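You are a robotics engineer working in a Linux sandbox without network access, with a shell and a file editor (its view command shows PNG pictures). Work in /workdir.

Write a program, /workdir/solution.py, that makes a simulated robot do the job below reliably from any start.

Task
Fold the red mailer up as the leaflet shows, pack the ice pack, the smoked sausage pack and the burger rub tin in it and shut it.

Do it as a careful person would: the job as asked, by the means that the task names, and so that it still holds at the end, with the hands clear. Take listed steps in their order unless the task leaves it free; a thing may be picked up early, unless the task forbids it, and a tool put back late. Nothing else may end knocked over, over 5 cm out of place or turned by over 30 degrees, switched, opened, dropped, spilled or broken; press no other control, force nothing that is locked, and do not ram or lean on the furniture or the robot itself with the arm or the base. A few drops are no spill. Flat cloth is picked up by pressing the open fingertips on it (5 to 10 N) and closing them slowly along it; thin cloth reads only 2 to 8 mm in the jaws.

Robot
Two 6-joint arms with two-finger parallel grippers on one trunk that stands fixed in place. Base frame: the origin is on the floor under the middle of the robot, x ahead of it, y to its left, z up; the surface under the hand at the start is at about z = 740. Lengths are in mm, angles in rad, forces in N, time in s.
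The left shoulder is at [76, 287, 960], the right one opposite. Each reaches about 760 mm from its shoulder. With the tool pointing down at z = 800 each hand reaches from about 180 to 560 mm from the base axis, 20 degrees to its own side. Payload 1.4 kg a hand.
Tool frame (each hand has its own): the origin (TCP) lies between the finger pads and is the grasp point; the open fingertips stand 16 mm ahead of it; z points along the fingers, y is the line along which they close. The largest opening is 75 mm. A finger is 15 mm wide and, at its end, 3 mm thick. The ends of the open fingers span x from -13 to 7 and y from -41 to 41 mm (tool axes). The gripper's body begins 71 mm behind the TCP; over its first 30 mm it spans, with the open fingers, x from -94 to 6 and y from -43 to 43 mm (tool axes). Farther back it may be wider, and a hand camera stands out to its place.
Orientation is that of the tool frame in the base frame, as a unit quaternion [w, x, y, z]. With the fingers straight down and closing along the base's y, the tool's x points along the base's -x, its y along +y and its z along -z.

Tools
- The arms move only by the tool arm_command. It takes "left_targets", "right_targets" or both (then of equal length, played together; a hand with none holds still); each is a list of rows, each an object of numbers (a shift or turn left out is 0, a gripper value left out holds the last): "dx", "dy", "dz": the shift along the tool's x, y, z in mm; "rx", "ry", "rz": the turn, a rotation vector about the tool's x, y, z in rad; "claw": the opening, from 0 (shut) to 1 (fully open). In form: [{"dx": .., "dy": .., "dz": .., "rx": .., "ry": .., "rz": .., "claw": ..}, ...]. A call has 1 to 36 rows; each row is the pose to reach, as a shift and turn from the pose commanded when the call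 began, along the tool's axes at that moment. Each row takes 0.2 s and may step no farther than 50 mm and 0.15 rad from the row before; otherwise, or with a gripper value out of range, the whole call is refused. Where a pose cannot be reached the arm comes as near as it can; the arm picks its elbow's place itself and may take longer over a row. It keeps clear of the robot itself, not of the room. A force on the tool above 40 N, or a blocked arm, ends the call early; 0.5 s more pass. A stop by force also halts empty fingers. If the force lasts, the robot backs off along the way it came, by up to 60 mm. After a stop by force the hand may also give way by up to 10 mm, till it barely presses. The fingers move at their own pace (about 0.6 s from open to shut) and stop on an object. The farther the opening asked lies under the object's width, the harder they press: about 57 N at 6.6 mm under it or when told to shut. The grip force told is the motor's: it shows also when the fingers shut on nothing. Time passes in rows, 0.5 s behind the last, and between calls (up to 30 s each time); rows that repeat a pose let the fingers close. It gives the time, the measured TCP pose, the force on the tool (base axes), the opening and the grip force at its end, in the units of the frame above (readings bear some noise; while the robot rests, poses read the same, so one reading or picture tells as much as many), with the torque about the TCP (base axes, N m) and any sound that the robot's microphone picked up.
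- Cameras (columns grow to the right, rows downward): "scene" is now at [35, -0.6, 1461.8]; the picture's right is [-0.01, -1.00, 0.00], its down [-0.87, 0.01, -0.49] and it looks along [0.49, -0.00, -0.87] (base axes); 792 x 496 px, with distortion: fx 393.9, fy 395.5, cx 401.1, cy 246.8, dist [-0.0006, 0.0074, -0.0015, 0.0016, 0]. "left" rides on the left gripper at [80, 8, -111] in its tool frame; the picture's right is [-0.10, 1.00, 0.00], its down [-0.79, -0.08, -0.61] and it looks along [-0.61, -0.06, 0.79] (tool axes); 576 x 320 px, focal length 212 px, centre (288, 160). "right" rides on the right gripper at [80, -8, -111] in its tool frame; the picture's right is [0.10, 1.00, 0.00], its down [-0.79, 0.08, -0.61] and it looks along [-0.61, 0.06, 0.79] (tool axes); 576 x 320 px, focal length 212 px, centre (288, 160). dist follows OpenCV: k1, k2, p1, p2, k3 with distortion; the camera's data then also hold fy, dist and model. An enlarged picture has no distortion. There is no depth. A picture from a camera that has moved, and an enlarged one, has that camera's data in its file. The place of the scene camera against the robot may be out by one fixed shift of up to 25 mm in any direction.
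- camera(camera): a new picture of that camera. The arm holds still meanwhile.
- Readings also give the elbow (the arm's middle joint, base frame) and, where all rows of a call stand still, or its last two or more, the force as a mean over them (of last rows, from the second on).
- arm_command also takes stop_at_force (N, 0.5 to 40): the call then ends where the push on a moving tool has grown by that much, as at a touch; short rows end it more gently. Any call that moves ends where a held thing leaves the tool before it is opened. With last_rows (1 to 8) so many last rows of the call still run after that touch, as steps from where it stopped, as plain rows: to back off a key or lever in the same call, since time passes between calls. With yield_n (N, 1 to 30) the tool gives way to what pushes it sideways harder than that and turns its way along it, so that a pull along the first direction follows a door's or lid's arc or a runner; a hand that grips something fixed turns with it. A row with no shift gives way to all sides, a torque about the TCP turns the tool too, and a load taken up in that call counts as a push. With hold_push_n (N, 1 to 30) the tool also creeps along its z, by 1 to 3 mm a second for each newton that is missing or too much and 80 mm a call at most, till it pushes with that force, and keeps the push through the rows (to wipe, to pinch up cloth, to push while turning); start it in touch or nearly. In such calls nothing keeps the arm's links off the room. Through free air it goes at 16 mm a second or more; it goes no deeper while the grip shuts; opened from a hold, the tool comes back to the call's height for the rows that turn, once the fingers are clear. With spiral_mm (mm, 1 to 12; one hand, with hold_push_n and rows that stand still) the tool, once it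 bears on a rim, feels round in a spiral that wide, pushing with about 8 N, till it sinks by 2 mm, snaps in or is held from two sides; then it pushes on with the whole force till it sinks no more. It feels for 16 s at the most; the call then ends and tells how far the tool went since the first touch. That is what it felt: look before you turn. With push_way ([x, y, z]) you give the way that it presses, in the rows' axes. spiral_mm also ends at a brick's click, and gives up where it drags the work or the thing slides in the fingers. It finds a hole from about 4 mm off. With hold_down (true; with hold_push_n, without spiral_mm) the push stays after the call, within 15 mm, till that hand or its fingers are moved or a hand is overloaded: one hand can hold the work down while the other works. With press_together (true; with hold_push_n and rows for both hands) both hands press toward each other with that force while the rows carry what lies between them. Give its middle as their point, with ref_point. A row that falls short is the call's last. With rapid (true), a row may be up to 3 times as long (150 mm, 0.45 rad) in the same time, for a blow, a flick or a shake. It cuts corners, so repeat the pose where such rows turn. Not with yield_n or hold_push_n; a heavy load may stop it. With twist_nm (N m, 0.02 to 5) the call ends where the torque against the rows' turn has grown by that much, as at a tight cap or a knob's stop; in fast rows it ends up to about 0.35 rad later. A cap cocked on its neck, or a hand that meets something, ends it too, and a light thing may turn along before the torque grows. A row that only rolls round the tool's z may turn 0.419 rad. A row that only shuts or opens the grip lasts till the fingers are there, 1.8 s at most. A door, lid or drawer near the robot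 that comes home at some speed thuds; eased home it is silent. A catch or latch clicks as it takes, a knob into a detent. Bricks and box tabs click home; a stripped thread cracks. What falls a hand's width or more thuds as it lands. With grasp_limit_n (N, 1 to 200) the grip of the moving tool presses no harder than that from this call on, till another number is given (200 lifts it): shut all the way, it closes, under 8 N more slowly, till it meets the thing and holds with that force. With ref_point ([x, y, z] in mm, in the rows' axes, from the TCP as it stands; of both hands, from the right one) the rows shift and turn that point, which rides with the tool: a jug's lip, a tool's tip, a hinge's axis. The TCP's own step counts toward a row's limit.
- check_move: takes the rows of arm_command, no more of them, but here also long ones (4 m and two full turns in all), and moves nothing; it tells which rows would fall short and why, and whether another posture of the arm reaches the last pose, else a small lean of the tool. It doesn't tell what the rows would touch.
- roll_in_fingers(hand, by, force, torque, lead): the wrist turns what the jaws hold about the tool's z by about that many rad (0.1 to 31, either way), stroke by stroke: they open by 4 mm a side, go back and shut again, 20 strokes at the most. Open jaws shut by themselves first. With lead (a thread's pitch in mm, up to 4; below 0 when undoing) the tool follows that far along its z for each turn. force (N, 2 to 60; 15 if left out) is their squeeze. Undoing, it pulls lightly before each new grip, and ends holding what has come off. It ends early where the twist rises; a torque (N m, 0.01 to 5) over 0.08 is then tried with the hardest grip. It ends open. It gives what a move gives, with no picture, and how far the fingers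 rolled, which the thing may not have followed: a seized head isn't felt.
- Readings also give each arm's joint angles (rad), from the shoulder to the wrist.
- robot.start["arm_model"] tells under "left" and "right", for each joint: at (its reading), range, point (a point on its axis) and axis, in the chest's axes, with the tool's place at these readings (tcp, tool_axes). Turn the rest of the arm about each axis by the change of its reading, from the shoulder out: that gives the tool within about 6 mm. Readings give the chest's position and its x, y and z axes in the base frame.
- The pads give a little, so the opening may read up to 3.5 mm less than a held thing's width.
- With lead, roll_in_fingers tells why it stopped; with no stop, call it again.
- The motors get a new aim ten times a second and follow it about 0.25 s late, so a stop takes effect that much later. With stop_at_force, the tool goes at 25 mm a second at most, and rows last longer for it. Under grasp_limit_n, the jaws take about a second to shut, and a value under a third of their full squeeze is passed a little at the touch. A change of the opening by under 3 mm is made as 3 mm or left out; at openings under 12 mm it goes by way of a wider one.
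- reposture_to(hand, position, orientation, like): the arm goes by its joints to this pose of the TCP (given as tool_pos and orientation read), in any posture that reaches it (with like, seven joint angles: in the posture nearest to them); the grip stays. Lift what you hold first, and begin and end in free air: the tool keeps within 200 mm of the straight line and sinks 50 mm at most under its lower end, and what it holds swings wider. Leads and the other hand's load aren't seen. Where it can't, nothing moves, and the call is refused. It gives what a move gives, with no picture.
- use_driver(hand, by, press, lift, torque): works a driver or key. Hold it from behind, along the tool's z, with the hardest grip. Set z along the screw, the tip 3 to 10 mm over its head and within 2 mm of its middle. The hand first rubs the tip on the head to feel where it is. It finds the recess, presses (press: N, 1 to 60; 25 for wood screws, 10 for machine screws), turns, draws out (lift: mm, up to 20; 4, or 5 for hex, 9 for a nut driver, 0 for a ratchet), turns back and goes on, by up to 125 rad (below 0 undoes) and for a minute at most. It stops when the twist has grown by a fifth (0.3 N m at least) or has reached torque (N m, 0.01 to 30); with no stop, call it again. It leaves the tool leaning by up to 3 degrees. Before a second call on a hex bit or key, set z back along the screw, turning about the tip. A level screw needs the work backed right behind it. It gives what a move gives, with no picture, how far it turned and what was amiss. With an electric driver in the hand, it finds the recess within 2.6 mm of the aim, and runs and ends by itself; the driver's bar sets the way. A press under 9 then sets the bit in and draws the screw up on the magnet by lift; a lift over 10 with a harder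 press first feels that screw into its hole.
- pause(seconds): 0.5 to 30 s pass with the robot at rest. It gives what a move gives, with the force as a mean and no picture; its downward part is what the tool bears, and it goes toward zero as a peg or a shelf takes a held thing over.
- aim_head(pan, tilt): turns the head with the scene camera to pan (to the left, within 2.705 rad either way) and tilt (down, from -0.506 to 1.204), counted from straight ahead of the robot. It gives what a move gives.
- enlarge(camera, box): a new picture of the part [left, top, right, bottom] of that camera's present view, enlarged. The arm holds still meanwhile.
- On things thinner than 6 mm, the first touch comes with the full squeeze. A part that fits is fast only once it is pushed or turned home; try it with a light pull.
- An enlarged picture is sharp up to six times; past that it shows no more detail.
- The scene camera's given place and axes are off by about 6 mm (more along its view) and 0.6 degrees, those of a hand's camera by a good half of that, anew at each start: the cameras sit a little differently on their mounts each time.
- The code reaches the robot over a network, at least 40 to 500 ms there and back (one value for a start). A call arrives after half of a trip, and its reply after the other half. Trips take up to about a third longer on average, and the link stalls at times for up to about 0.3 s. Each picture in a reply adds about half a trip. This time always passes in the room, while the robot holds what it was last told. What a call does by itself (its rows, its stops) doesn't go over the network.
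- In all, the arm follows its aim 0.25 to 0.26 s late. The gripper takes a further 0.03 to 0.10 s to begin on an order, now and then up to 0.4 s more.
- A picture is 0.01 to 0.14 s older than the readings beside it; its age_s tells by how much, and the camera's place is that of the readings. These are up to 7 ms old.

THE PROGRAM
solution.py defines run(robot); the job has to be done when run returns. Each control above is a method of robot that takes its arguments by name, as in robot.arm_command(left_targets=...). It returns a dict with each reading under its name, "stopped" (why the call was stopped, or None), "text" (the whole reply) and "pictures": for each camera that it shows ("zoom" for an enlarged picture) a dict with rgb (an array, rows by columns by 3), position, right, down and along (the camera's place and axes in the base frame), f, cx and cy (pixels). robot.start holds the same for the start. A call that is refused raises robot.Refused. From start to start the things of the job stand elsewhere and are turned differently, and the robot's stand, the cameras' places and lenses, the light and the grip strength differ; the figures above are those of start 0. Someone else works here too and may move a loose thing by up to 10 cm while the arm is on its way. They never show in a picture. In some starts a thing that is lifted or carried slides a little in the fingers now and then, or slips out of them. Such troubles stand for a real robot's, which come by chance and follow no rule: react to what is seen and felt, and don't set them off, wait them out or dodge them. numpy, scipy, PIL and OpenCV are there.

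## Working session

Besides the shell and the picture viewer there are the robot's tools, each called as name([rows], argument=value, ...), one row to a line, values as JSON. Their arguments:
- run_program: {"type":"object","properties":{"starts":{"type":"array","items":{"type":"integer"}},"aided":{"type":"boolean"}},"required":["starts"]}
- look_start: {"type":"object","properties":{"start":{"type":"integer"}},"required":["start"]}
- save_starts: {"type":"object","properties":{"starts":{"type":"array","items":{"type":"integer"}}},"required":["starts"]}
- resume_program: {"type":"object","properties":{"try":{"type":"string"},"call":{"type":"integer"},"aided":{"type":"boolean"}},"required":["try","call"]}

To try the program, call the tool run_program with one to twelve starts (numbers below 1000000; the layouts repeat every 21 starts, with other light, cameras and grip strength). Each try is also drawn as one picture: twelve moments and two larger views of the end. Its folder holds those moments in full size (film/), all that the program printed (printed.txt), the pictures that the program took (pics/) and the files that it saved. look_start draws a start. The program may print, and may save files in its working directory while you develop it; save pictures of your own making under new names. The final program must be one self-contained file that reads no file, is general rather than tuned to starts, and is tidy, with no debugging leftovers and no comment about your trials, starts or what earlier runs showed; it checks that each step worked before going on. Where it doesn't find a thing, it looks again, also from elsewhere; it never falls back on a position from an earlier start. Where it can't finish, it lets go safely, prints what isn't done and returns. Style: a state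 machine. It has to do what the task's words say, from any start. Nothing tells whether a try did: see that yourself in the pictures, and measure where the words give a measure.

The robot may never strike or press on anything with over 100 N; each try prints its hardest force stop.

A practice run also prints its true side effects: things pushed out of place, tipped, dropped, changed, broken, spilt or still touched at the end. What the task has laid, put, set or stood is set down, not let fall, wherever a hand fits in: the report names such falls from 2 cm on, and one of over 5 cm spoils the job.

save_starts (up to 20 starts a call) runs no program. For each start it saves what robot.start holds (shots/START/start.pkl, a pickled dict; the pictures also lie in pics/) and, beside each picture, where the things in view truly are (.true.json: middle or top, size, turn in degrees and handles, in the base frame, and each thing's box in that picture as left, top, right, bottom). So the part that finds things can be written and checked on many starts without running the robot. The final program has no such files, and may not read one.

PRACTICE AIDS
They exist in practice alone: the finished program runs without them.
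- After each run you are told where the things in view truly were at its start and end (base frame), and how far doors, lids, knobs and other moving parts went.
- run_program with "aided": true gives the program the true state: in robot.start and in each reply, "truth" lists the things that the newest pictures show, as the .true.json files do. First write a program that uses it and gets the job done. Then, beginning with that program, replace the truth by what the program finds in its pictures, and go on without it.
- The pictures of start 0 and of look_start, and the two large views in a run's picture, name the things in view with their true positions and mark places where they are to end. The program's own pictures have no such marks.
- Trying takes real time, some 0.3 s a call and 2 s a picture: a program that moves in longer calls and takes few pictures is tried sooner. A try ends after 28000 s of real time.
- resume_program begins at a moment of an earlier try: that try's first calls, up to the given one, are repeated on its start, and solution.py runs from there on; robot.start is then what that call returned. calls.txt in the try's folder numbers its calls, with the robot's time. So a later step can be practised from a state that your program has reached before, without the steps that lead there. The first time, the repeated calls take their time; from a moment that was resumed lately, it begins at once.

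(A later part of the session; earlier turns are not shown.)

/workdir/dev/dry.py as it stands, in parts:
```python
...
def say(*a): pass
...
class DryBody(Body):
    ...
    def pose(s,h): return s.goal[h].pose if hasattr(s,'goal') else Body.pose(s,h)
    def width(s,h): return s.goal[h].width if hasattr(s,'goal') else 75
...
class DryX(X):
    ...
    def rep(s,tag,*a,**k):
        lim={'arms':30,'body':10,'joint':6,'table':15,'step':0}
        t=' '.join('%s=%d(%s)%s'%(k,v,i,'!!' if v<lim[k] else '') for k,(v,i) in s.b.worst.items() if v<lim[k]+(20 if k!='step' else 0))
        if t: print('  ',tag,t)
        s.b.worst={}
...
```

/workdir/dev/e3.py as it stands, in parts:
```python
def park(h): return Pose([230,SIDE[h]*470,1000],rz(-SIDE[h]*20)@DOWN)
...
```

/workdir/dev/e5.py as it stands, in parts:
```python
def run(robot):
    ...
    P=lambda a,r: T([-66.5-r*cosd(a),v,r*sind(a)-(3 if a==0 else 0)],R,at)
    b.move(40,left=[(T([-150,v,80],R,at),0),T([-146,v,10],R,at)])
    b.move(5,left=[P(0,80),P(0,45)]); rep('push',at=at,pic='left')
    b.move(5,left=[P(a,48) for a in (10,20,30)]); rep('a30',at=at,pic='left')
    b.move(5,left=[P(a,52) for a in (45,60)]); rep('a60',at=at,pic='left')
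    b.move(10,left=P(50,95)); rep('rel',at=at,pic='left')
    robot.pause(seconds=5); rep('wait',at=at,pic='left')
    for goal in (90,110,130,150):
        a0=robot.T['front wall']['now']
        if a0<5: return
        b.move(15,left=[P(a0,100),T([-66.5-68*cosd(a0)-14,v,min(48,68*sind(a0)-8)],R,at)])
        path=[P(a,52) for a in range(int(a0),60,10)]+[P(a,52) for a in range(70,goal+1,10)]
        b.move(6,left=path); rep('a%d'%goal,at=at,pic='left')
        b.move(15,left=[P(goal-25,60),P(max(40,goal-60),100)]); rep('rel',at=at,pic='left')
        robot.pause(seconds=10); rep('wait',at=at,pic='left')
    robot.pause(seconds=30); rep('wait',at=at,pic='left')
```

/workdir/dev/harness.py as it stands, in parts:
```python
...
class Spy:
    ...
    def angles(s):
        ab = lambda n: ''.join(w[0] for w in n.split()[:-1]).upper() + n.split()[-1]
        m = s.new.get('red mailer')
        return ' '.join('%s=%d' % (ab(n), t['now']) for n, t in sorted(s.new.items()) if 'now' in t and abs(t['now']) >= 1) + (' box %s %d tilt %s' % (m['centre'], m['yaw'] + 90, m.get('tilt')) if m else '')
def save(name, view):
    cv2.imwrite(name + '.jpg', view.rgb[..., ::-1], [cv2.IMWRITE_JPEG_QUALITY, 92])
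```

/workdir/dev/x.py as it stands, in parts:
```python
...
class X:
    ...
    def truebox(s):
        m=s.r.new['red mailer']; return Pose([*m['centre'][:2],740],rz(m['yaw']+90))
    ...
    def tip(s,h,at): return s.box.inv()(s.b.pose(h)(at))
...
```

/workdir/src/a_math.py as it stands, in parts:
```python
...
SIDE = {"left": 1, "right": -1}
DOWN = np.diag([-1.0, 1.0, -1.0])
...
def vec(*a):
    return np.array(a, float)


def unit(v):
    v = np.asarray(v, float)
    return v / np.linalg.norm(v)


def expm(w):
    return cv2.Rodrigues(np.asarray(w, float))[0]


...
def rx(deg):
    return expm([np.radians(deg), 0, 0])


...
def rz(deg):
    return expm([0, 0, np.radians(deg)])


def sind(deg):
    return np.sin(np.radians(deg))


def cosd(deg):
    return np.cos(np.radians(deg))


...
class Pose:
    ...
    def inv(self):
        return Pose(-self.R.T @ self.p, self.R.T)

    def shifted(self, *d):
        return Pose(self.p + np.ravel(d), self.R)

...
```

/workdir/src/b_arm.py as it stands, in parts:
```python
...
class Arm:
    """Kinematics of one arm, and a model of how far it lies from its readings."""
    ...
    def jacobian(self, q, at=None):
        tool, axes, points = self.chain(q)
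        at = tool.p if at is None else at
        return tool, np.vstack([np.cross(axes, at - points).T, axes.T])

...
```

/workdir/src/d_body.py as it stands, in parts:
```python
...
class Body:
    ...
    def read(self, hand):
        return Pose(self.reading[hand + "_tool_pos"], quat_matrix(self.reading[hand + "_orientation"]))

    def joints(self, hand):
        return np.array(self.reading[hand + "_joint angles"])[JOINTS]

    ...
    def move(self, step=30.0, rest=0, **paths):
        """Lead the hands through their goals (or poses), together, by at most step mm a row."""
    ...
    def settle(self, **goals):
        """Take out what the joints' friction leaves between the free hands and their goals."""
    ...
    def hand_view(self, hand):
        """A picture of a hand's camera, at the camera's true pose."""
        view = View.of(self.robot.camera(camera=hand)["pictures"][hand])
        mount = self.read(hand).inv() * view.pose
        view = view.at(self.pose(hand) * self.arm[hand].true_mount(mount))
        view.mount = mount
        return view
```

```bash
cd /workdir; cat src/c_view.py; cat dev/harness.py dev/e3.py dev/x.py
```

```text
# ---------------------------------------------------------------- pictures

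class View:
    """An undistorted picture with the pose of its camera."""

    def __init__(self, rgb, f, centre, pose):
        self.rgb, self.f, self.centre, self.pose = rgb, np.asarray(f, float), np.asarray(centre, float), pose

    @classmethod
    def of(cls, picture):
        rgb, f = picture["rgb"], (picture["f"], picture.get("fy", picture["f"]))
        centre = (picture["cx"], picture["cy"])
        if picture.get("dist") is not None:
            K = np.array([[f[0], 0, centre[0] - 0.5], [0, f[1], centre[1] - 0.5], [0, 0, 1]])
            rgb = cv2.undistort(rgb, K, np.asarray(picture["dist"], float))
        axes = np.array([picture["right"], picture["down"], picture["along"]]).T
        return cls(rgb, f, centre, Pose(picture["position"], Rotation.from_matrix(axes).as_matrix()))

    def at(self, pose):
        return View(self.rgb, self.f, self.centre, pose)

    def depth(self, points):
        return (points - self.pose.p) @ self.pose.R[:, 2]

    def project(self, points):
        local = (points - self.pose.p) @ self.pose.R
        return local[..., :2] / np.maximum(local[..., 2:], 1.0) * self.f + self.centre - 0.5

    def on_plane(self, pixels, z):
        flat = (np.asarray(pixels, float) + 0.5 - self.centre) / self.f
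        rays = np.concatenate([flat, np.ones_like(flat[..., :1])], -1) @ self.pose.R.T
        return self.pose.p + rays * (z - self.pose.p[2]) / rays[..., 2:]

    def top_view(self, xs, ys, z):
        """The picture as it lies on a level plane: rows along x, columns along y."""
        X, Y = np.meshgrid(xs, ys, indexing="ij")
        points = np.stack([X, Y, np.full(X.shape, z)], -1)
        pixels = self.project(points).astype("f4")
        pixels[self.depth(points) < 10] = -10
        return cv2.remap(self.rgb, pixels[..., 0], pixels[..., 1], cv2.INTER_LINEAR)


def redness(rgb):
    rgb = rgb.astype("f4")
    return (rgb[..., 0] - rgb[..., 1]) / (rgb[..., 0] + rgb[..., 1] + 20)


def sample(image, pixels):
    return map_coordinates(image, [pixels[..., 1], pixels[..., 0]], order=1, cval=np.nan)


# ---------------------------------------------------------------- the flat blank
# Mailer frame: origin in the middle of the floor, on the table; x to the lid, y to the left.

CARD = 2.8
HALF_OUTLINE = [
    (325.7, 0), (325.7, 70), (324, 78.4), (319.3, 85.6), (312.1, 90.4), (303.7, 92.1), (264.5, 92.1),
    (264.5, 97.5), (256.6, 97.5), (236.8, 155.8), (192, 155.8), (174, 145.5), (159.5, 134.3), (146, 120),
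    (139.5, 107.5), (137.8, 97.5), (134.9, 97.5), (134.9, 105), (132.7, 105), (130, 142), (116.7, 167.2),
    (74.5, 167.2), (70, 163), (70, 107), (67.9, 107), (67.9, 176.9), (63.5, 176.9), (60.4, 248.8),
    (-60.4, 248.8), (-63.5, 176.9), (-67.9, 176.9), (-67.9, 107), (-70, 107), (-70, 163), (-74.5, 167.2),
    (-116.7, 167.2), (-130, 142), (-132.7, 105), (-134.1, 105), (-134.1, 11), (-127, 8), (-123.5, 0)]
OUTLINE = np.array(HALF_OUTLINE + [(x, -y) for x, y in HALF_OUTLINE[-2:0:-1]], float)


def outline_samples():
    """Points along the blank's free edges, and the way out of the card at each."""
    points, normals = [], []
    for a, b in zip(OUTLINE, np.roll(OUTLINE, -1, 0)):
        length = np.linalg.norm(b - a)
        if length < 7:
            continue
        along = (b - a) / length
        for t in np.linspace(2.5, length - 2.5, int(length / 5)):
            x, y = a + along * t
            in_slit = (64 < abs(x) < 72 and 100 < abs(y) < 168) or (130 < x < 141 and abs(y) < 115)
            on_tab = abs(y) > 248 and 20 < abs(x) < 51
            if not (in_slit or on_tab):
                points.append((x, y, CARD))
                normals.append((along[1], -along[0], 0))
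    return np.array(points), np.array(normals)


EDGE_POINTS, EDGE_NORMALS = outline_samples()


def fit_blank(view, blank, reaches=(24, 16, 10, 5, 3, 3)):
    """Move the camera until the flat blank's outline lies on the picture's.

    Gives the camera's pose, its covariance and the number of edge points that agree."""
    points, normals = blank(EDGE_POINTS), EDGE_NORMALS @ blank.R.T
    smooth = gaussian_filter(view.rgb.astype("f4"), (0.6, 0.6, 0))
    red, light = smooth[..., 0] - smooth[..., 1], smooth.max(2)
    level = max(np.percentile(red, 97), 20.0)
    pose, rows = view.pose, np.arange(len(points))
    for reach in reaches:
        now = view.at(pose)
        pixels = now.project(points)
        along = now.project(points + 0.5 * np.cross([0, 0, 1], normals)) - pixels
        across = along[:, ::-1] * [1, -1] / (np.linalg.norm(along, axis=1)[:, None] + 1e-9)
        across *= np.sign(((now.project(points + 0.5 * normals) - pixels) * across).sum(1))[:, None]
        steps = np.arange(-reach - 3, reach + 3.01, 0.5)
        line = pixels[:, None] + across[:, None] * steps[None, :, None]
        r, bright = sample(red, line), sample(light, line)
        drop = np.nan_to_num(r[:, :-2] - r[:, 2:])
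        k = 5 + drop[:, 5:-6].argmax(1)
        good = ((now.depth(points) > 20) & (drop[rows, k] > 0.1 * level) & (r[rows, k - 4] > 0.4 * level)
                & (r[rows, k + 7] < 0.2 * level) & (bright[rows, k + 7] > 0.42 * bright[rows, k - 4]))
        if good.sum() < 20:
            return view.pose, None, 0
        a, b, c = drop[rows, k - 1], drop[rows, k], drop[rows, k + 1]
        peak = np.clip(0.25 * (a - c) / np.minimum(a - 2 * b + c, -1e-6), -0.5, 0.5)
        found = (pixels + across * (steps[k + 1] + peak)[:, None])[good]
        for _ in range(3):
            def misses(x):
                return ((view.at(pose.moved(x)).project(points[good]) - found) * across[good]).sum(1)
            miss, J = misses(np.zeros(6)), slopes(misses, np.zeros(6), [0.1] * 3 + [1e-3] * 3)
            weight = 1 / (1 + (miss / max(0.5, reach / 4)) ** 2)
            A = J.T @ (J * weight[:, None]) + np.diag([1e-2] * 3 + [1e2] * 3)
            pose = pose.moved(-np.linalg.solve(A, J.T @ (weight * miss)))
    return pose, np.linalg.inv(A), int((np.abs(miss) < 0.7).sum())


def search_blank(view):
    """The flat blank's rough pose, found anywhere on the table, and how well it matches (0 to 1)."""
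    cell = 5.0
    xs, ys = np.arange(-150, 1000, cell), np.arange(-750, 750, cell)
    top = view.top_view(xs, ys, TABLE + CARD)
    red = redness(top)
    known = top.max(2) > 0.3 * np.median(top.max(2)[red > 0.25]) if (red > 0.25).any() else red > 1
    score = np.where(red > 0.25, 1.0, np.where(known & (red < 0), -1.0, 0.0)).astype("f4")
    best = (-np.inf, None)
    for yaw in range(-180, 180, 3):
        corners = (OUTLINE @ rz(yaw)[:2, :2].T / cell + 72)[:, ::-1]
        mask = cv2.fillPoly(np.zeros((145, 145), "u1"), [np.round(corners * 8).astype("i4")], 1, shift=3)
        rim = cv2.dilate(mask, np.ones((7, 7), "u1")) - mask
        match = cv2.matchTemplate(score, mask.astype("f4") - rim, cv2.TM_CCORR) / (mask.sum() + rim.sum())
        i, j = np.unravel_index(match.argmax(), match.shape)
        if match[i, j] > best[0]:
            best = (match[i, j], Pose([xs[i + 72], ys[j + 72], TABLE], rz(yaw)))
    return best[1], best[0]


FINGERTIPS = np.array([[6, -39.7, 16], [6, 39.7, 16]])


def find_fingertips(views, mount):
    """Pixels of the two open fingertips, from pictures of one hand's camera with the blank behind them."""
    light = np.mean([v.rgb.max(2) for v in views], 0)
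    pixels = []
    for u, v in np.round(views[0].at(mount).project(FINGERTIPS)).astype(int):
        patch = light[v - 16:v + 22, u - 18:u + 19]
        dark, back = np.percentile(patch, 4), np.median(patch[:6])
        finger = np.clip((back - patch) / max(back - dark, 1.0), 0, 1)
        finger[finger < 0.35] = 0
        width = finger.sum(1)
        narrow = np.flatnonzero(width < 1.5)
        if back - dark < 25 or not len(narrow) or narrow[-1] > len(width) - 8:
            return None
        row = narrow[-1] + 1
        top = row - (width[row] - 1.5) / (width[row] - width[row - 1])
        column = (finger[row:row + 3] * np.arange(37)).sum() / finger[row:row + 3].sum()
        pixels.append((u - 18 + column, v - 16 + top))
    return np.array(pixels)

import json, pickle, time, traceback
np.set_printoptions(precision=1, suppress=True, linewidth=220)
LOG = open('log.txt', 'w')
def say(*a):
    print(*a, file=LOG, flush=True)
class Spy:
    """wraps the robot: remembers the newest truth"""
    def __init__(s, robot):
        s._r = robot; s.start = robot.start; s.Refused = robot.Refused; s.T = {}; s.n = 0; s.clock = 0; s.note(robot.start)
    def note(s, r):
        s.new = {t['name'].replace('red mailer ', ''): t for t in r.get('truth') or []}; s.T.update(s.new); s.clock = r.get('clock', s.clock)
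    def __getattr__(s, name):
        f = getattr(s._r, name)
        def g(**k):
            s.n += 1; r = f(**k); s.note(r)
            if r.get('stopped'): say('  STOP', s.n, r['stopped'])
            extra = [l for l in r['text'].split('\n') if 'sound' in l or 'heard' in l or 'of reach' in l]
            if extra: say('  TEXT', s.n, extra)
            return r
        return g
    def angles(s):
        ab = lambda n: ''.join(w[0] for w in n.split()[:-1]).upper() + n.split()[-1]
        m = s.new.get('red mailer')
        return ' '.join('%s=%d' % (ab(n), t['now']) for n, t in sorted(s.new.items()) if 'now' in t and abs(t['now']) >= 1) + (' box %s %d tilt %s' % (m['centre'], m['yaw'] + 90, m.get('tilt')) if m else '')
def save(name, view):
    cv2.imwrite(name + '.jpg', view.rgb[..., ::-1], [cv2.IMWRITE_JPEG_QUALITY, 92])
def park(h): return Pose([230,SIDE[h]*470,1000],rz(-SIDE[h]*20)@DOWN)
def tool(p,R,at=(0,0,16)): return Pose(np.asarray(p,float)-R@np.asarray(at,float),R)
def survey(b,n=8,seed=0):
    b.move(45,left=park('left'),right=park('right'))
    b.robot.aim_head(pan=0.,tilt=1.08)
    v=b.scene(); box,sc=search_blank(v)
    v=b.scene(box(EDGE_POINTS)); cam,cov,cnt=fit_blank(v,box); say('blank',box.p,box.yaw(),sc,cnt,cam.p-v.pose.p)
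    turn=logm(cam.R@v.pose.R.T)[2]; fix=Pose(v.pose.p*[1,1,0],rz(-np.degrees(turn)))*Pose(-cam.p*[1,1,0],np.eye(3))
    box,cam=fix*box,fix*cam
    b.head_shift=cam.p-v.pose.p; b.head_turn=v.pose.R.T@cam.R; b.whole.pose=cam
    rng=np.random.default_rng(seed)
    for h in HANDS:
        s=SIDE[h]; arm=b.arm[h]; views=[]
        for k in range(n):
            while 1:
                p=box([rng.uniform(-90,120),s*rng.uniform(-40,190),rng.uniform(60,130)])
                R=ry(rng.uniform(-35,20))@rx(rng.uniform(-35,35))@rz(-s*rng.uniform(-30,130))@DOWN
                q,e=arm.ik(Pose(p,R))
                if e<1 and (q>arm.limits[:,0]+.2).all() and (q<arm.limits[:,1]-.2).all() and q[2]>.5 and arm.chain(q)[2][:,1].max()<420+(s<0)*500: break
            b.move(45,rest=1,**{h:Pose(p,R)}); v=b.hand_view(h); cam,cov,cnt=fit_blank(v,box)
            say(h,cnt,cam.minus(v.pose)*[1,1,1,57,57,57])
            views.append(v)
            if cnt>50:
                arm.sightings.append((b.joints(h),b.read(h),v.mount,cam,cov)); b.recalibrate(h)
        tips=find_fingertips(views,v.mount); say('tips',tips-v.at(v.mount).project(FINGERTIPS),'model',v.at(arm.true_mount(v.mount)).project(FINGERTIPS)-v.at(v.mount).project(FINGERTIPS))
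        arm.tip_sightings.append((View(None,v.f,v.centre,None),v.mount,FINGERTIPS,tips)); b.recalibrate(h)
        say(h,np.degrees(arm.terms[:16]),arm.terms[16:19],np.degrees(arm.terms[19:22]),arm.terms[22:])
        b.move(45,**{h:[Pose(b.goal[h].pose.p*[1,1,0]+[0,0,930],b.goal[h].pose.R),park(h)]})
    return box

import base64, zlib
def plain(o):
    if isinstance(o,dict): return {k:plain(v) for k,v in o.items() if k not in('robot','r','pictures','truth')}
    if isinstance(o,(list,tuple)): return type(o)(plain(v) for v in o)
    if isinstance(o,View): return {'__c':'View',**plain(dict(o.__dict__,rgb=np.zeros_like(o.rgb) if o.rgb is not None else None))}
    if type(o).__name__ in globals() and hasattr(o,'__dict__'): return {'__c':type(o).__name__,**plain(o.__dict__)}
    return o
def unplain(o):
    if isinstance(o,dict):
        d={k:unplain(v) for k,v in o.items() if k!='__c'}
        if '__c' not in o: return d
        c=globals()[o['__c']]; r=c.__new__(c); r.__dict__.update(d); return r
    if isinstance(o,(list,tuple)): return type(o)(unplain(v) for v in o)
    return o
class X:
    def __init__(s,robot):
        s.r=Spy(robot); s.b=Body(s.r); s.box=quick(s.b); s.box0=s.box; s.true0=s.truebox(); s.stage=0
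    def truebox(s):
        m=s.r.new['red mailer']; return Pose([*m['centre'][:2],740],rz(m['yaw']+90))
    def look(s,tag='look'):
        v=s.b.scene(s.box([[-150,-260,0],[-150,260,0],[200,260,0],[200,-260,0],[70,0,270]])); save('%03d_%s'%(s.r.n,tag),v)
        pickle.dump((plain(v.pose),v.f,v.centre,plain(s.box),s.r.new),open('%03d_%s.pkl'%(s.r.n,tag),'wb'))
        if 'red mailer' in s.r.new: s.box=s.box0*s.true0.inv()*s.truebox()
        say(s.r.n,tag,'|',s.r.angles())
    def T(s,p,R,at=(0,0,16),w=None,F=(0,0,0),fat=None): return Goal(s.box*tool(p,R,at),w,s.box.R@np.array(F,float),at if fat is None else fat)
    def tip(s,h,at): return s.box.inv()(s.b.pose(h)(at))
    def rep(s,tag,h='left',at=(0,0,16),pic='same'):
        b=s.b; box=s.box
        if pic=='scene': save('%03d_%s'%(s.r.n,tag),b.scene(box([[-150,-260,0],[-150,260,0],[200,260,0],[200,-260,0],[70,0,270]])))
        elif pic: save('%03d_%s'%(s.r.n,tag),b.hand_view(h if pic=='same' else pic))
        say(s.r.n,tag,'tip',s.tip(h,at),'goal',box.inv()(b.goal[h].pose(at)),'F',box.R.T@b.reading[h+'_wrist_force'],'w %.0f/%.0f'%(b.width(h),b.reading[h+'_grasp_force']),'|',s.r.angles() if pic else '')
def run(robot):
    try:
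        if RESUME:
            d=pickle.loads(zlib.decompress(base64.b64decode(RESUME))); x=unplain(d['x']); x.r=x.b.robot=Spy(robot); x.r.n=d['n']; x.r.T=d['T']
        else: x=X(robot)
        while x.stage<len(STAGES):
            STAGES[x.stage](x); x.stage+=1
            pickle.dump({'x':plain(x),'n':x.r.n,'T':x.r.T},open('ck%d.pk'%x.stage,'wb')); say('== checkpoint',x.stage,'call',x.r.n,'t',x.r.clock)
    except Exception: say([l.strip() for l in traceback.format_exc().split('\n') if 'line' in l][1:3],traceback.format_exc().split('\n')[-2][:400])
```

```bash
cd /workdir; cat dev/s3.py dev/e12.py dev/q5.py dev/dry.py dev/coll.py dev/off.py tools/*.sh
```

```text
UP=vec(0,0,1); U=vec(1,0,0); V=vec(0,1,0)
OTHER={'left':'right','right':'left'}
def home(x,*hs):
    x.b.move(45,**{h:[x.b.goal[h].pose.shifted(0,SIDE[h]*40,50),park(h)] for h in hs})
def hold(x,h,p,R,w,F=22,at=(6,0,16),high=130):
    x.b.move(40,**{h:[x.T(vec(*p)+[0,0,high],R,at,w),x.T(vec(*p)+[0,0,12],R,at)]})
    x.b.move(8,rest=1,**{h:[x.T(vec(*p)+[0,0,2],R,at),x.T(vec(*p)+[0,0,2],R,at,F=(0,0,-F))]})
def unhold(x,h,up=(0,0,110)):
    g=x.b.goal[h].pose; x.b.move(10,**{h:[g,g.shifted(0,0,8)]}); x.b.move(30,**{h:g.shifted(x.box.R@up)})
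def sweep(x,h,legs,step=12,gain=1.,tag='sw',most=2.,fin=3):
    """legs: lists of (p,R,at,w,F); the forces are scaled by what the lag shows"""
    b=x.b
    for k,leg in enumerate(legs+[legs[-1][-1:]]*fin):
        b.move(step,**{h:[x.T(p,R,at,w,vec(*F)*gain) for p,R,at,w,F in leg]})
        p,R,at,w,F=leg[-1]; d=x.box.R@unit(F); lag=(x.box(p)-b.pose(h)(at))@d
        J=b.arm[h].jacobian(b.joints(h),b.pose(h)(at))[1][:3]; soft=((d@J)**2/Arm.STIFFNESS).sum()
        say('   ',tag,'tip',x.tip(h,at),'goal',vec(*p),'lag %.1f f %.1f soft %.1f'%(lag,gain*np.linalg.norm(F),soft),'F',x.box.R.T@b.reading[h+'_wrist_force'])
        if k>=len(legs)-1 and lag<1.5: break
        gain=np.clip(gain+.8*lag/soft/np.linalg.norm(F),.4,most)
    return gain
def catch(x,h,edge,out,R,at,f=4,d=2.5):
    b=x.b; P=lambda g,z,f=0,d=0: x.T(edge+out*g+UP*z,R,at,75,-f*out-d*UP)
    b.move(40,**{h:[x.T(edge+V*SIDE[h]*60+UP*70,R,at,75),P(6,30),P(4,9)] if x.tip(h,at)[2]>60 else P(4,9)}); b.settle(**{h:b.goal[h].pose})
    b.move(5,rest=1,**{h:[P(4,1),P(4,1,d=5)]}); z=x.tip(h,at)[2]
    b.move(5,rest=2,**{h:[P(4,z,d=d),P(0,z,f,d)]}); x.rep('push',h,at,None)
    return z
def drag(x,goal,F=5):
    b=x.b
    for k in range(4):
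        turn=wrap(goal.yaw()-x.box.yaw()); c=vec(50,0,0); way=goal(c)-x.box(c)
        if abs(turn)<4 and np.linalg.norm(way)<15: break
        def G(h,t,z,F=0,pull=0):
            s=SIDE[h]; at=(0,-3*s*-1,16); p=x.box(c)+way*t*1.1+rz(turn*1.1*(t-.5))@vec(0,s*95,z)
            return Goal(tool(p,rx(-s*45)@DOWN,at),0,pull*way/max(10,np.linalg.norm(way))-UP*F,at)
        b.move(40,**{h:[G(h,0,70),G(h,0,12)] for h in HANDS})
        b.move(8,rest=1,**{h:[G(h,0,2),G(h,0,2,F)] for h in HANDS})
        b.move(15,rest=1,**{h:[G(h,1,2,F,2),G(h,1,2,F*.3,1),G(h,1,12)] for h in HANDS})
        b.move(40,**{h:G(h,1,80) for h in HANDS}); home(x,*HANDS)
        if hasattr(x,'dry'): x.box=goal
        x.look()
def s_front(x):
    b,T=x.b,x.T; h='left'; v=45; H=vec(-66.5,v,0); L=67.6
    hold(x,'right',(45,38,0),ry(22)@rx(45)@rz(40)@DOWN,0)
    R=ry(-8)@rz(-90)@DOWN; at=lambda w: (0,-w/2,16)
    z=catch(x,h,H-U*L,-U,R,at(75))
    way=lambda a: vec(-cosd(a),0,sind(a)); nrm=lambda a: vec(sind(a),0,cosd(a))
    A=lambda a: (H+L*way(a)+UP*z,R,at(75),75,-4.5*way(a)+3.7*min(a/19,1)*nrm(a))
    B=lambda a,w,z: (H+L*way(a)*[1,1,0]-U*(2.5+(L*sind(a)-z)*-.14)+UP*z,ry(-8)@rx(-(a-30)*.4)@rz(-90)@DOWN,at(w),w,U*3.7/sind(a))
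    sweep(x,h,[[A(10),A(20),A(30)],[B(45,70,38),B(60,55,38)],[B(78,40,38)]],tag='front'); x.rep('front',h,at(40))
def G(x,a,v,w,F=(0,0,0),lift=0,s=28):
    R=ry(a-90)@rx(-15)@rz(-90)@DOWN
    return x.T(vec(-66.5-s*cosd(a),v,1.3+s*sind(a)+lift),R,(0,0,16),w,F)
def s_turn(x):
    b,T=x.b,x.T; v=50
    b.move(15,left=G(x,62,v,36)); unhold(x,'right',(20,-200,80)); x.rep('free')
    b.move(15,rest=2,grasp_limit_n=40,left=G(x,62,v,0)); x.rep('grip',pic=None)
    b.move(15,rest=1,left=[G(x,a,v,0,(0,0,-5)) for a in (70,85,100,114)]); x.rep('turn')
    b.move(15,rest=1,left=[G(x,a,v,0,(0,0,-2)) for a in (92,76)]); x.rep('pitch',pic='scene')
def s_back(x):
    b,T=x.b,x.T; v=50
    at=(6,0,16); Ra=lambda a: rz(-30*np.clip((85-a)/50,0,1))@rx(54)@DOWN; s=105
    P=lambda a,v=-85,f=2.4: ([66.5+s*cosd(a)+3*sind(a),v,s*sind(a)-5*cosd(a)],Ra(a),at,0,(-f*sind(a),0,f*cosd(a)))
    b.move(40,right=[T([160,-190,90],Ra(0),at,0),T([165,-180,22],Ra(0),at,0)]); x.rep('pre','right',at)
    b.move(15,right=[T([165,-135,22],Ra(0),at,0),T(*P(22,f=.3))]); x.rep('under','right',at)
    b.move(15,rest=1,grasp_limit_n=200,left=G(x,78,v,30)); b.move(30,left=G(x,78,v,30,lift=70)); x.rep('open',pic='scene')
    hold(x,'left',(-12,55,0),ry(-18)@rx(-20)@rz(-90)@DOWN,10,25,high=100); x.rep('held',pic='scene')
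    sweep(x,'right',[[P(a) for a in (35,50,65)],[P(a) for a in (80,95)],[P(113)]],15,tag='back'); x.rep('a110','right',at,'scene')
    b.move(15,right=[T(*P(90,f=0)),T(*P(78,-100,0)),T(*P(75,-200,0))]); x.rep('rel','right',at,'scene')
def ears(x,h):
    b,T=x.b,x.T; s=SIDE[h]; r=42; z=33
    for e in (1,-1):
        at=(6 if e>0 else 0,0,16)
        Ra=lambda a: rz(s*.4*a)@rx(-s*54)@DOWN if e>0 else rx(-s*(12+.2*a))@rz(s*(50-.3*a))@DOWN
        way=lambda a: vec(-e*sind(a),s*cosd(a),0); nrm=lambda a: vec(-e*cosd(a),-s*sind(a),0)
        P=lambda a,f=1.8,g=0: (vec(e*66.5,s*105,z)+r*way(a)-((2 if e>0 else 7)+g)*nrm(a),Ra(a),at,0,f*nrm(a))
        p=P(0,0,14); b.move(40,**{h:[T(p[0]+([0,s*55,45] if e>0 else [0,s*10,50]),*p[1:]),T(*p)]})
        sweep(x,h,[[P(a) for a in (10,30,50,70,90)],[P(113)]],15,tag='ear'); x.rep('ear',h,at)
        p=P(80,0,8); b.move(25,**{h:[T(*p),T(p[0]+[0,s*75,55],*p[1:])]})
    x.rep('ears',h,at,'scene')
def s_ears1(x):
    ears(x,'right'); home(x,'right'); unhold(x,'left',(-20,30,110)); home(x,'left'); x.look()
def inhold(x,h):
    s=SIDE[h]; hold(x,h,(-8,s*40,0),ry(-12)@rx(-s*20)@rz(-s*90)@DOWN,45)
def s_ears2(x):
    inhold(x,'right'); ears(x,'left')
def s_drag(x): drag(x,Pose([372,10,740],rz(0)))
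STAGES=[s_drag,s_front,s_turn,s_back,s_ears1,s_ears2]
def pinch(x,h,H,out,L,R0,top,a0=0,press=22,grip=13,t0=-2,back=False,ff=.4):
    b,T=x.b,x.T; axis=np.cross(out,UP); sy=-np.sign(R0[:,1]@out); Rot=lambda a: expm(axis*np.radians(a))@R0
    w=75; at=vec(0,sy*w/2,16); mid=vec(0,sy*4,16); p=H+out*min(-3,L*cosd(a0)+3.5-w)+UP*2.3
    b.move(40,**{h:([T(p+UP*90,Rot(t0),at,w)] if x.tip(h,at)[2]>70 else [])+[T(p+UP*9,Rot(t0),at,w)]}); b.settle(**{h:b.goal[h].pose})
    b.move(6,**{h:[T(p,Rot(t0),at),T(p,Rot(t0),at,F=-UP*9,fat=mid)]})
    say('  down',x.tip(h,at),x.tip(h,at*[1,-1,1]))
    b.move(6,rest=3,grasp_limit_n=7,**{h:T(p,Rot(t0),at,40,F=-UP*9,fat=mid)}); w=b.width(h); at=vec(0,sy*w/2,16); p=x.tip(h,at); say('  shut',w,p,x.tip(h,at*[1,-1,1]))
    F=-UP*press-out*grip*ff
    b.move(6,**{h:T(p,Rot(t0),at,40,F=-UP*press,fat=mid)})
    b.move(6,rest=2,grasp_limit_n=grip,**{h:T(p,Rot(t0),at,38,F=-UP*press-out*grip*ff*.5,fat=mid)}); say('  firm',b.width(h),b.reading[h+'_grasp_force'],x.tip(h,at),x.tip(h,at*[1,-1,1]))
    b.move(10,**{h:[T(p,Rot(3),at,F=F),T(p,Rot(top+2),at,F=F)]}); x.rep('top',h,at)
    if back: b.move(10,**{h:T(p,Rot(5),at,F=-UP*9)}); top=5
    b.move(10,rest=1,grasp_limit_n=200,**{h:[T(p,Rot(top),at,F=-UP*5),T(p,Rot(top),at,75,F=-UP*2)]})
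    at=vec(0,sy*37.5,16); b.move(20,**{h:[T(p+UP*15+out*6,Rot(top*.7),at),T(p+UP*25+out*10,Rot(0),at)]})
def s_try(x):
    H=vec(-66.5,50,0); R=rz(-90)@DOWN
    for press,grip,t0 in ((14,9,-2),(22,13,-2),(22,13,0),(22,13,-4),(26,18,-2),(22,10,-2)):
        say('---',press,grip,t0); pinch(x,'left',H,-U,67.6,R,15,0,press,grip,t0,True)
    for a0 in (0,15,33):
        say('--- full',a0); pinch(x,'left',H,-U,67.6,R,36,a0); x.rep('rel')
STAGES=[s_drag,s_try]
# left [-0.3, 0.1, -0.2, -2.0, 2.5, -3.9, -0.5, 0.5, -0.1, -0.1, -0.2, -0.1, -0.0, 0.0, 0.4, 0.0] [-3.8 -1.6  2.8] [-13.2 -27.4  -0.4]
# right [0.3, -0.4, -0.2, 0.2, -0.3, 1.1, -0.5, -0.3, -0.2, -0.1, -0.3, 0.0, 0.1, 0.1, 0.3, 0.0] [-0.5 -2.  -4.9] [ -0.1 -18.7   0.3]
TERMS= {'left': [-0.004944710325600663, 0.0013354244937907123, -0.0035924055048428467, -0.034152160706707416, 0.043776773903639814, -0.06891342452223286, -0.008410361228032412, 0.008565185769505013, -0.0018032147244104195, -0.002016507831631225, -0.0031853036660047956, -0.0008910631927814824, -0.0004642606729233183, 0.000813457089283208, 0.007115414088340078, 0.0008567255662497194, -3.824737737984915, -1.621651492702388, 2.7562370046629456, -0.004239879512495696, 0.0007721957130777348, 0.001407690026186913, -13.159603545132077, -27.352508808833434, -0.4193694775926925], 'right': [0.004642578703025929, -0.006544058288380369, -0.0034330029609161467, 0.003787015612229629, -0.005815177350659481, 0.019868826257664885, -0.008452409883480248, -0.005606656657671978, -0.0032768726798993665, -0.0010632070600134214, -0.005617740050651782, 0.0001282951896016349, 0.0008952575241339476, 0.0011298086311252466, 0.0059209064707325156, 0.0004419173350105645, -0.546148016676362, -2.042253763590171, -4.943865494464792, -0.00025550338044547354, -0.00691394437034583, 0.0006802474276025343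, -0.11112333953484915, -18.702994945993346, 0.27908832748629553]}

def quick(b):
    b.move(45,left=park('left'),right=park('right'))
    b.robot.aim_head(pan=0.,tilt=1.08)
    v=b.scene(); box,sc=search_blank(v)
    v=b.scene(box(EDGE_POINTS)); cam,cov,cnt=fit_blank(v,box)
    turn=logm(cam.R@v.pose.R.T)[2]; fix=Pose(v.pose.p*[1,1,0],rz(-np.degrees(turn)))*Pose(-cam.p*[1,1,0],np.eye(3))
    box,cam=fix*box,fix*cam
    b.head_shift=cam.p-v.pose.p; b.head_turn=v.pose.R.T@cam.R; b.whole.pose=cam
    for h in HANDS:
        b.arm[h].terms=np.array(TERMS[h]); b.goal[h].pose=b.arm[h].true_pose(b.posture[h],b.command[h])
    return box

# offline dry run: python3 dev/dry.py "x y yaw" stagefiles... [-s first last]
import sys,pickle,glob,os
os.chdir('/tmp'); W='/workdir/'
for f in sorted(glob.glob(W+'src/[a-d]_*.py'))+[W+'dev/harness.py',W+'dev/e3.py',W+'dev/x.py',W+'dev/coll.py']: exec(open(f).read())
RAD=np.array([45,45,45,40,30,14,12,15,8,7,8,5,5.])
START=pickle.load(open(W+'shots/5/start.pkl','rb'))
def say(*a): pass
class Dummy:
    n=0;clock=0;T={};start=START
    def __getattr__(s,k): return lambda **a: None
class DryBody(Body):
    def __init__(s):
        Body.__init__(s,Dummy()); s.worst={}; s.rows=0; s.calls=0
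    def pose(s,h): return s.goal[h].pose if hasattr(s,'goal') else Body.pose(s,h)
    def width(s,h): return s.goal[h].width if hasattr(s,'goal') else 75
    def note(s,k,v,info):
        if v<s.worst.get(k,(1e9,))[0]: s.worst[k]=(v,info)
    def send(s,rows,o):
        n=len(next(iter(rows.values()))); s.rows+=n; s.calls+=1
        for i in range(n):
            for h,r in rows.items():
                l=r[i][0].minus(s.command[h]); s.note('step',min(50-np.linalg.norm(l[:3]),(0.15-np.linalg.norm(l[3:]))*333),h[0])
                s.command[h],s.posture[h],s.goal[h]=r[i]
            C={h:caps(s.arm[h],s.posture[h],s.goal[h].width/75) for h in HANDS}
            d=segdist(C['left'],C['right'])-RAD[:,None]-RAD; k=d.argmin(); s.note('arms',d.min(),NAMES[k//13]+'/'+NAMES[k%13])
            for h in rows:
                a,q=s.arm[h],s.posture[h]; lim=a.limits.copy(); lim[2,0]=np.radians(25)
                m=np.degrees(np.minimum(q-lim[:,0],lim[:,1]-q)); s.note('joint',m.min(),h[0]+str(m.argmin()+1))
                P=C[h][2:,0,None]+(C[h][2:,1]-C[h][2:,0])[:,None]*np.linspace(0,1,5)[:,None]
                d=np.hypot(np.maximum(P[...,0]-165,0),np.maximum(np.abs(P[...,2]-833)-36,0)).min(1)-RAD[2:]; s.note('body',d.min(),h[0]+NAMES[2+d.argmin()])
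                G=caps(a,a.ik(s.goal[h].pose,q,False)[0],s.goal[h].width/75); d=G[:9,:,2].min(1)-RAD[:9]-740; s.note('table',d.min(),h[0]+NAMES[d.argmin()])
                y=s.goal[h].width/2+24; d=s.goal[h].pose(np.array([[a_,b_*y,c_] for a_,c_ in((6,-60),(-95,-55),(-55,-35)) for b_ in(1,-1)]))[:,2].min()-740; s.note('table',d,h[0]+'knuckle')
        return True
class DryX(X):
    def __init__(s,box):
        s.r=Dummy(); s.b=DryBody(); s.box=box; s.b.move(45,left=park('left'),right=park('right')); s.b.worst={}; s.dry=True
    def look(s,tag='look'): s.rep(tag)
    def rep(s,tag,*a,**k):
        lim={'arms':30,'body':10,'joint':6,'table':15,'step':0}
        t=' '.join('%s=%d(%s)%s'%(k,v,i,'!!' if v<lim[k] else '') for k,(v,i) in s.b.worst.items() if v<lim[k]+(20 if k!='step' else 0))
        if t: print('  ',tag,t)
        s.b.worst={}
args=sys.argv[1:]; sl=slice(None)
if '-s' in args: i=args.index('-s'); sl=slice(int(args[i+1]),int(args[i+2])); args=args[:i]
for f in args[1:]: exec(open(W+f).read())
for pose in args[0].split(','):
    bx,by,ba=map(float,pose.split()); x=DryX(Pose([bx,by,740],rz(ba))); print('box',pose)
    for st in STAGES[sl]:
        try: st(x); x.rep('end '+st.__name__)
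        except OutOfReach as e: print('  FAIL',st.__name__,e,[l.strip()[-30:] for l in traceback.format_exc().split('\n') if '<string>' in l][1:3]); break
    print('   rows',x.b.rows,'calls',x.b.calls)
# capsule model of the robot (offline design aid)
def segdist(A,B):
    """A (n,2,3), B (m,2,3) -> (n,m)"""
    p=A[:,None,0]; d1=A[:,None,1]-p; q=B[None,:,0]; d2=B[None,:,1]-q; r=p-q
    a=(d1*d1).sum(-1)+1e-9; e=(d2*d2).sum(-1)+1e-9; f=(d2*r).sum(-1); c=(d1*r).sum(-1); b=(d1*d2).sum(-1)
    s=np.clip((b*f-c*e)/(a*e-b*b+1e-6),0,1); t=np.clip((b*s+f)/e,0,1); s=np.clip((b*t-c)/a,0,1)
    return np.linalg.norm(r+d1*s[...,None]-d2*t[...,None],axis=-1)
NAMES=['upper','fore','wrist','j5','motor','plateA','plateB','cam','stalk','fing+','fing-','back+','back-']
def caps(arm,q,w):
    T,ax,P=arm.chain(q); y=w*37.5
    j5=P[4]+ax[4]*((T([-45,0,-170])-P[4])@ax[4])
    C=[(P[1],P[2]),(P[2],P[3]),(P[3],P[4]),(j5,j5+ax[4]*55)]
    C+=[T(np.array(s,float)) for s in [((-45,0,-100),(-45,0,-170)),((-80,-30,-75),(-80,30,-75)),((-10,-30,-75),(-10,30,-75)),((83,0,-116),(83,0,-116)),((0,0,-117),(70,0,-117)),
       ((0,y+2,10),(-5,y+12,-55)),((0,-y-2,10),(-5,-y-12,-55)),((0,y+2,10),(-80,y+12,-55)),((0,-y-2,10),(-80,-y-12,-55))]]
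    return np.array(C)
import sys,pickle,glob,json
exec(''.join(open(f).read() for f in sorted(glob.glob('/workdir/src/[a-c]_*.py'))))
np.set_printoptions(precision=1, suppress=True, linewidth=220)
START=pickle.load(open('/workdir/shots/5/start.pkl','rb'))
ARM={h:Arm(h,START) for h in HANDS}
def tool(p,R,at=(0,0,16)): return Pose(np.asarray(p,float)-R@np.asarray(at,float),R)
#!/bin/bash
cd /workdir; d=$(ls -d runs/* | tail -1); cat $d/log.txt; python3 tools/mont.py ${1:-4} ${2:-440} $d/[0-9]*.jpg
#!/bin/bash
# mk.sh [-r RUN STAGE] files...
cd /workdir; R="RESUME=None"
if [ "$1" = -r ]; then R=$(python3 -c "
import glob,base64,zlib,pickle,sys
f=glob.glob('runs/%03d_*/ck$3.pk'%$2)[0]; d=open(f,'rb').read(); print(f,'call',pickle.loads(d)['n'],file=sys.stderr); print('RESUME=',repr(base64.b64encode(zlib.compress(d))))"); shift 3; fi
(cat src/[a-d]_*.py dev/harness.py dev/e3.py dev/x.py "$@"; echo "$R") > solution.py; python3 -m py_compile solution.py
```

View /workdir/start0/pics/000_scene.png

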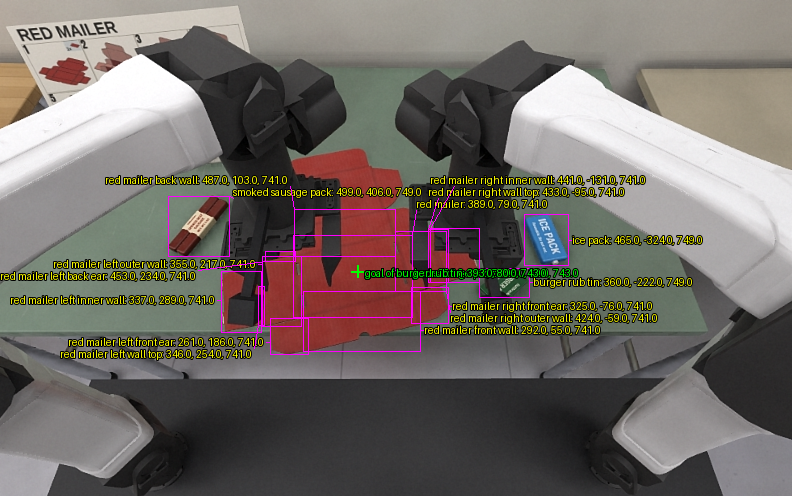

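```bash
cd /workdir
cat > dev/s4.py <<'E'

UP=vec(0,0,1); U=vec(1,0,0); V=vec(0,1,0)
OTHER={'left':'right','right':'left'}
def ang(x,name,default=0):
    return x.r.T.get(name,{}).get('now',default) if not hasattr(x,'dry') else default
def home(x,*hs):
    x.b.move(45,**{h:[x.b.goal[h].pose.shifted(0,SIDE[h]*40,50),park(h)] for h in hs})
def hold(x,h,p,R,w,F=22,at=(6,0,16),high=130):
    x.b.move(40,**{h:[x.T(vec(*p)+[0,0,high],R,at,w),x.T(vec(*p)+[0,0,12],R,at)]})
    x.b.move(8,rest=1,**{h:[x.T(vec(*p)+[0,0,2],R,at),x.T(vec(*p)+[0,0,2],R,at,F=(0,0,-F))]})
def unhold(x,h,up=(0,0,110)):
    g=x.b.goal[h].pose; x.b.move(10,**{h:[g,g.shifted(0,0,8)]}); x.b.move(30,**{h:g.shifted(x.box.R@up)})
def sweep(x,h,legs,step=12,gain=1.,tag='sw',most=2.,fin=3):
    """legs: lists of (p,R,at,w,F); the forces are scaled by what the lag shows"""
    b=x.b
    for k,leg in enumerate(legs+[legs[-1][-1:]]*fin):
        b.move(step,**{h:[x.T(p,R,at,w,vec(*F)*gain) for p,R,at,w,F in leg]})
        p,R,at,w,F=leg[-1]; d=x.box.R@unit(F); lag=(x.box(p)-b.pose(h)(at))@d
        J=b.arm[h].jacobian(b.joints(h),b.pose(h)(at))[1][:3]; soft=((d@J)**2/Arm.STIFFNESS).sum()
        say('   ',tag,'tip',x.tip(h,at),'goal',vec(*p),'lag %.1f f %.1f soft %.1f'%(lag,gain*np.linalg.norm(F),soft),'F',x.box.R.T@b.reading[h+'_wrist_force'])
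        if k>=len(legs)-1 and lag<1.5: break
        gain=np.clip(gain+.8*lag/soft/np.linalg.norm(F),.4,most)
    return gain
class Flap:
    def __init__(s,H,out,L,R0):
        s.H,s.out,s.L,s.R0=vec(*H),vec(*out),L,R0; s.axis=np.cross(out,UP); s.sy=-np.sign(R0[:,1]@out)
    def R(s,t): return expm(s.axis*np.radians(t))@s.R0
    def way(s,a): return s.out*cosd(a)+UP*sind(a)
    def at(s,a,r=None): return s.H+UP*1.3+s.way(a)*(s.L if r is None else r)
    def inner(s,w,d=0): return vec(0,s.sy*w/2,16-d)
    def outer(s,w,d=0): return vec(0,-s.sy*w/2,16-d)
def stroke(x,h,f,a0,top,press=20,grip=12,t0=-2):
    b,T=x.b,x.T; out=f.out
    at=f.inner(75); mid=f.inner(8); p=f.H+out*min(-3,f.L*cosd(a0)+4-75)+UP*2.3
    b.move(40,**{h:([T(p+UP*90,f.R(t0),at,75)] if x.tip(h,at)[2]>70 else [])+[T(p+UP*(9+f.L*sind(a0)),f.R(t0),at,75)]}); b.settle(**{h:b.goal[h].pose})
    b.move(8,**{h:[T(p,f.R(t0),at),T(p,f.R(t0),at,F=-UP*9,fat=mid)]})
    w=f.L*cosd(a0)-1
    b.move(6,rest=3,grasp_limit_n=7,**{h:T(p,f.R(t0),f.inner(75*.5+w*.5),30,F=-UP*9,fat=mid)}); w=b.width(h); at=f.inner(w); p=x.tip(h,at); say('  shut',w,p)
    F=-UP*press-out*grip*.4
    b.move(6,**{h:T(p,f.R(t0),at,30,F=-UP*press,fat=mid)})
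    b.move(6,rest=2,grasp_limit_n=grip,**{h:T(p,f.R(t0),at,26,F=-UP*press-out*grip*.2,fat=mid)})
    b.move(10,**{h:[T(p,f.R(3),at,F=F),T(p,f.R(top+2),at,F=F)]}); x.rep('top',h,at)
    b.move(10,rest=1,grasp_limit_n=200,**{h:[T(p,f.R(top),at,F=-UP*5),T(p,f.R(top),at,75,F=-UP*2)]})
    at=f.inner(75); b.move(20,**{h:[T(p+UP*25,f.R(top*.9),at),T(p+UP*60+out*5,f.R(5),at)]}); x.see(h)
def grab(x,h,f,a,t,most=24,grip=15):
    b,T=x.b,x.T; R=f.R(t); d=min(most,(f.at(a)[2]-5)/cosd(t)); w=lambda c: 3+d/np.tan(np.radians(c-t)); w0=w(a)+16; n=f.way(t)
    b.move(30,**{h:[T(f.at(a)+n*5-R[:,2]*(d+20),R,f.outer(w0,d),w0)]}); b.settle(**{h:b.goal[h].pose})
    b.move(10,**{h:[T(f.at(a)+n*5,R,f.outer(w0,d),w0),T(f.at(a),R,f.outer(w0,d),w0)]}); x.rep('in',h,f.outer(w0,d))
    b.move(10,rest=1,grasp_limit_n=grip,**{h:T(f.at(a),R,f.outer(w(a),d),0)}); x.rep('jam',h,f.outer(w(a),d))
    b.move(10,rest=2,grasp_limit_n=30,**{h:[T(f.at(c),R,f.outer(w(c),d),0,-UP*2) for c in np.linspace(a,90+t,7)[1:]]}); x.rep('grab',h)
    return f.L-d
def gripped(x,f,a,r,w=0,F=(0,0,0),lift=0): return x.T(f.at(a,r)+UP*lift,f.R(a-90),(0,0,16),w,F)
def see(x,h):
    x.b.hand_view(h); m=x.r.new.get('red mailer') if not hasattr(x,'dry') else None
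    if m: x.box=x.box0*x.true0.inv()*x.truebox()
    if not hasattr(x,'dry'): say(x.r.n,'see',x.r.angles())
X.see=see
FRONT=Flap((-66.5,50,0),-U,67.6,rz(-90)@DOWN)
def s_none(x): pass
def s_strokes(x):
    for k in range(2): stroke(x,'left',FRONT,ang(x,'front wall',10*k),36)
def s_grab(x):
    f=Flap((-66.5,50,0),-U,67.6,rx(-15)@rz(-90)@DOWN); b=x.b
    r=grab(x,'left',f,ang(x,'front wall',20),-15)
    b.move(12,rest=1,left=[gripped(x,f,a,r,F=-UP*5) for a in (80,90,100,114)]); x.rep('turn')
    b.move(12,rest=1,left=[gripped(x,f,a,r,F=-UP*3) for a in (100,90)]); x.rep('back',pic='scene')
STAGES=[s_none,s_strokes,s_grab]
E
python3 dev/dry.py "376 24 2" dev/s4.py; tools/mk.sh -r 27 1 dev/q5.py dev/s4.py
```

```text
box 376 24 2
   top joint=10(l4) table=28(lknuckle)Traceback (most recent call last):
  File "/workdir/dev/dry.py", line 49, in <module>
    try: st(x); x.rep('end '+st.__name__)
         ~~^^^
  File "<string>", line 61, in s_strokes
  File "<string>", line 44, in stroke
  File "<string>", line 54, in see
  File "<string>", line 113, in hand_view
TypeError: 'NoneType' object is not subscriptable
runs/027_start5/ck1.pk call 38
```

```bash
cd /workdir; python3 - <<'E'
s=open('dev/s4.py').read()
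s=s.replace("""    x.b.hand_view(h); m=x.r.new.get('red mailer') if not hasattr(x,'dry') else None
""","""    if hasattr(x,'dry'): return x.rep('see')
    save('%03d_see'%x.r.n,x.b.hand_view(h)); m=x.r.new.get('red mailer')
""").replace("    if not hasattr(x,'dry'): say(x.r.n,'see'","    say(x.r.n,'see'")
open('dev/s4.py','w').write(s)
E
python3 dev/dry.py "376 24 2" dev/s4.py; tools/mk.sh -r 27 1 dev/q5.py dev/s4.py
```

```text
box 376 24 2
   top joint=10(l4) table=28(lknuckle)
   see joint=16(l4) table=15(lknuckle)
   top table=28(lknuckle)
   see joint=16(l4) table=15(lknuckle)
   in body=26(lplateA)
   grab body=28(lplateA)
   rows 130 calls 23runs/027_start5/ck1.pk call 38
```

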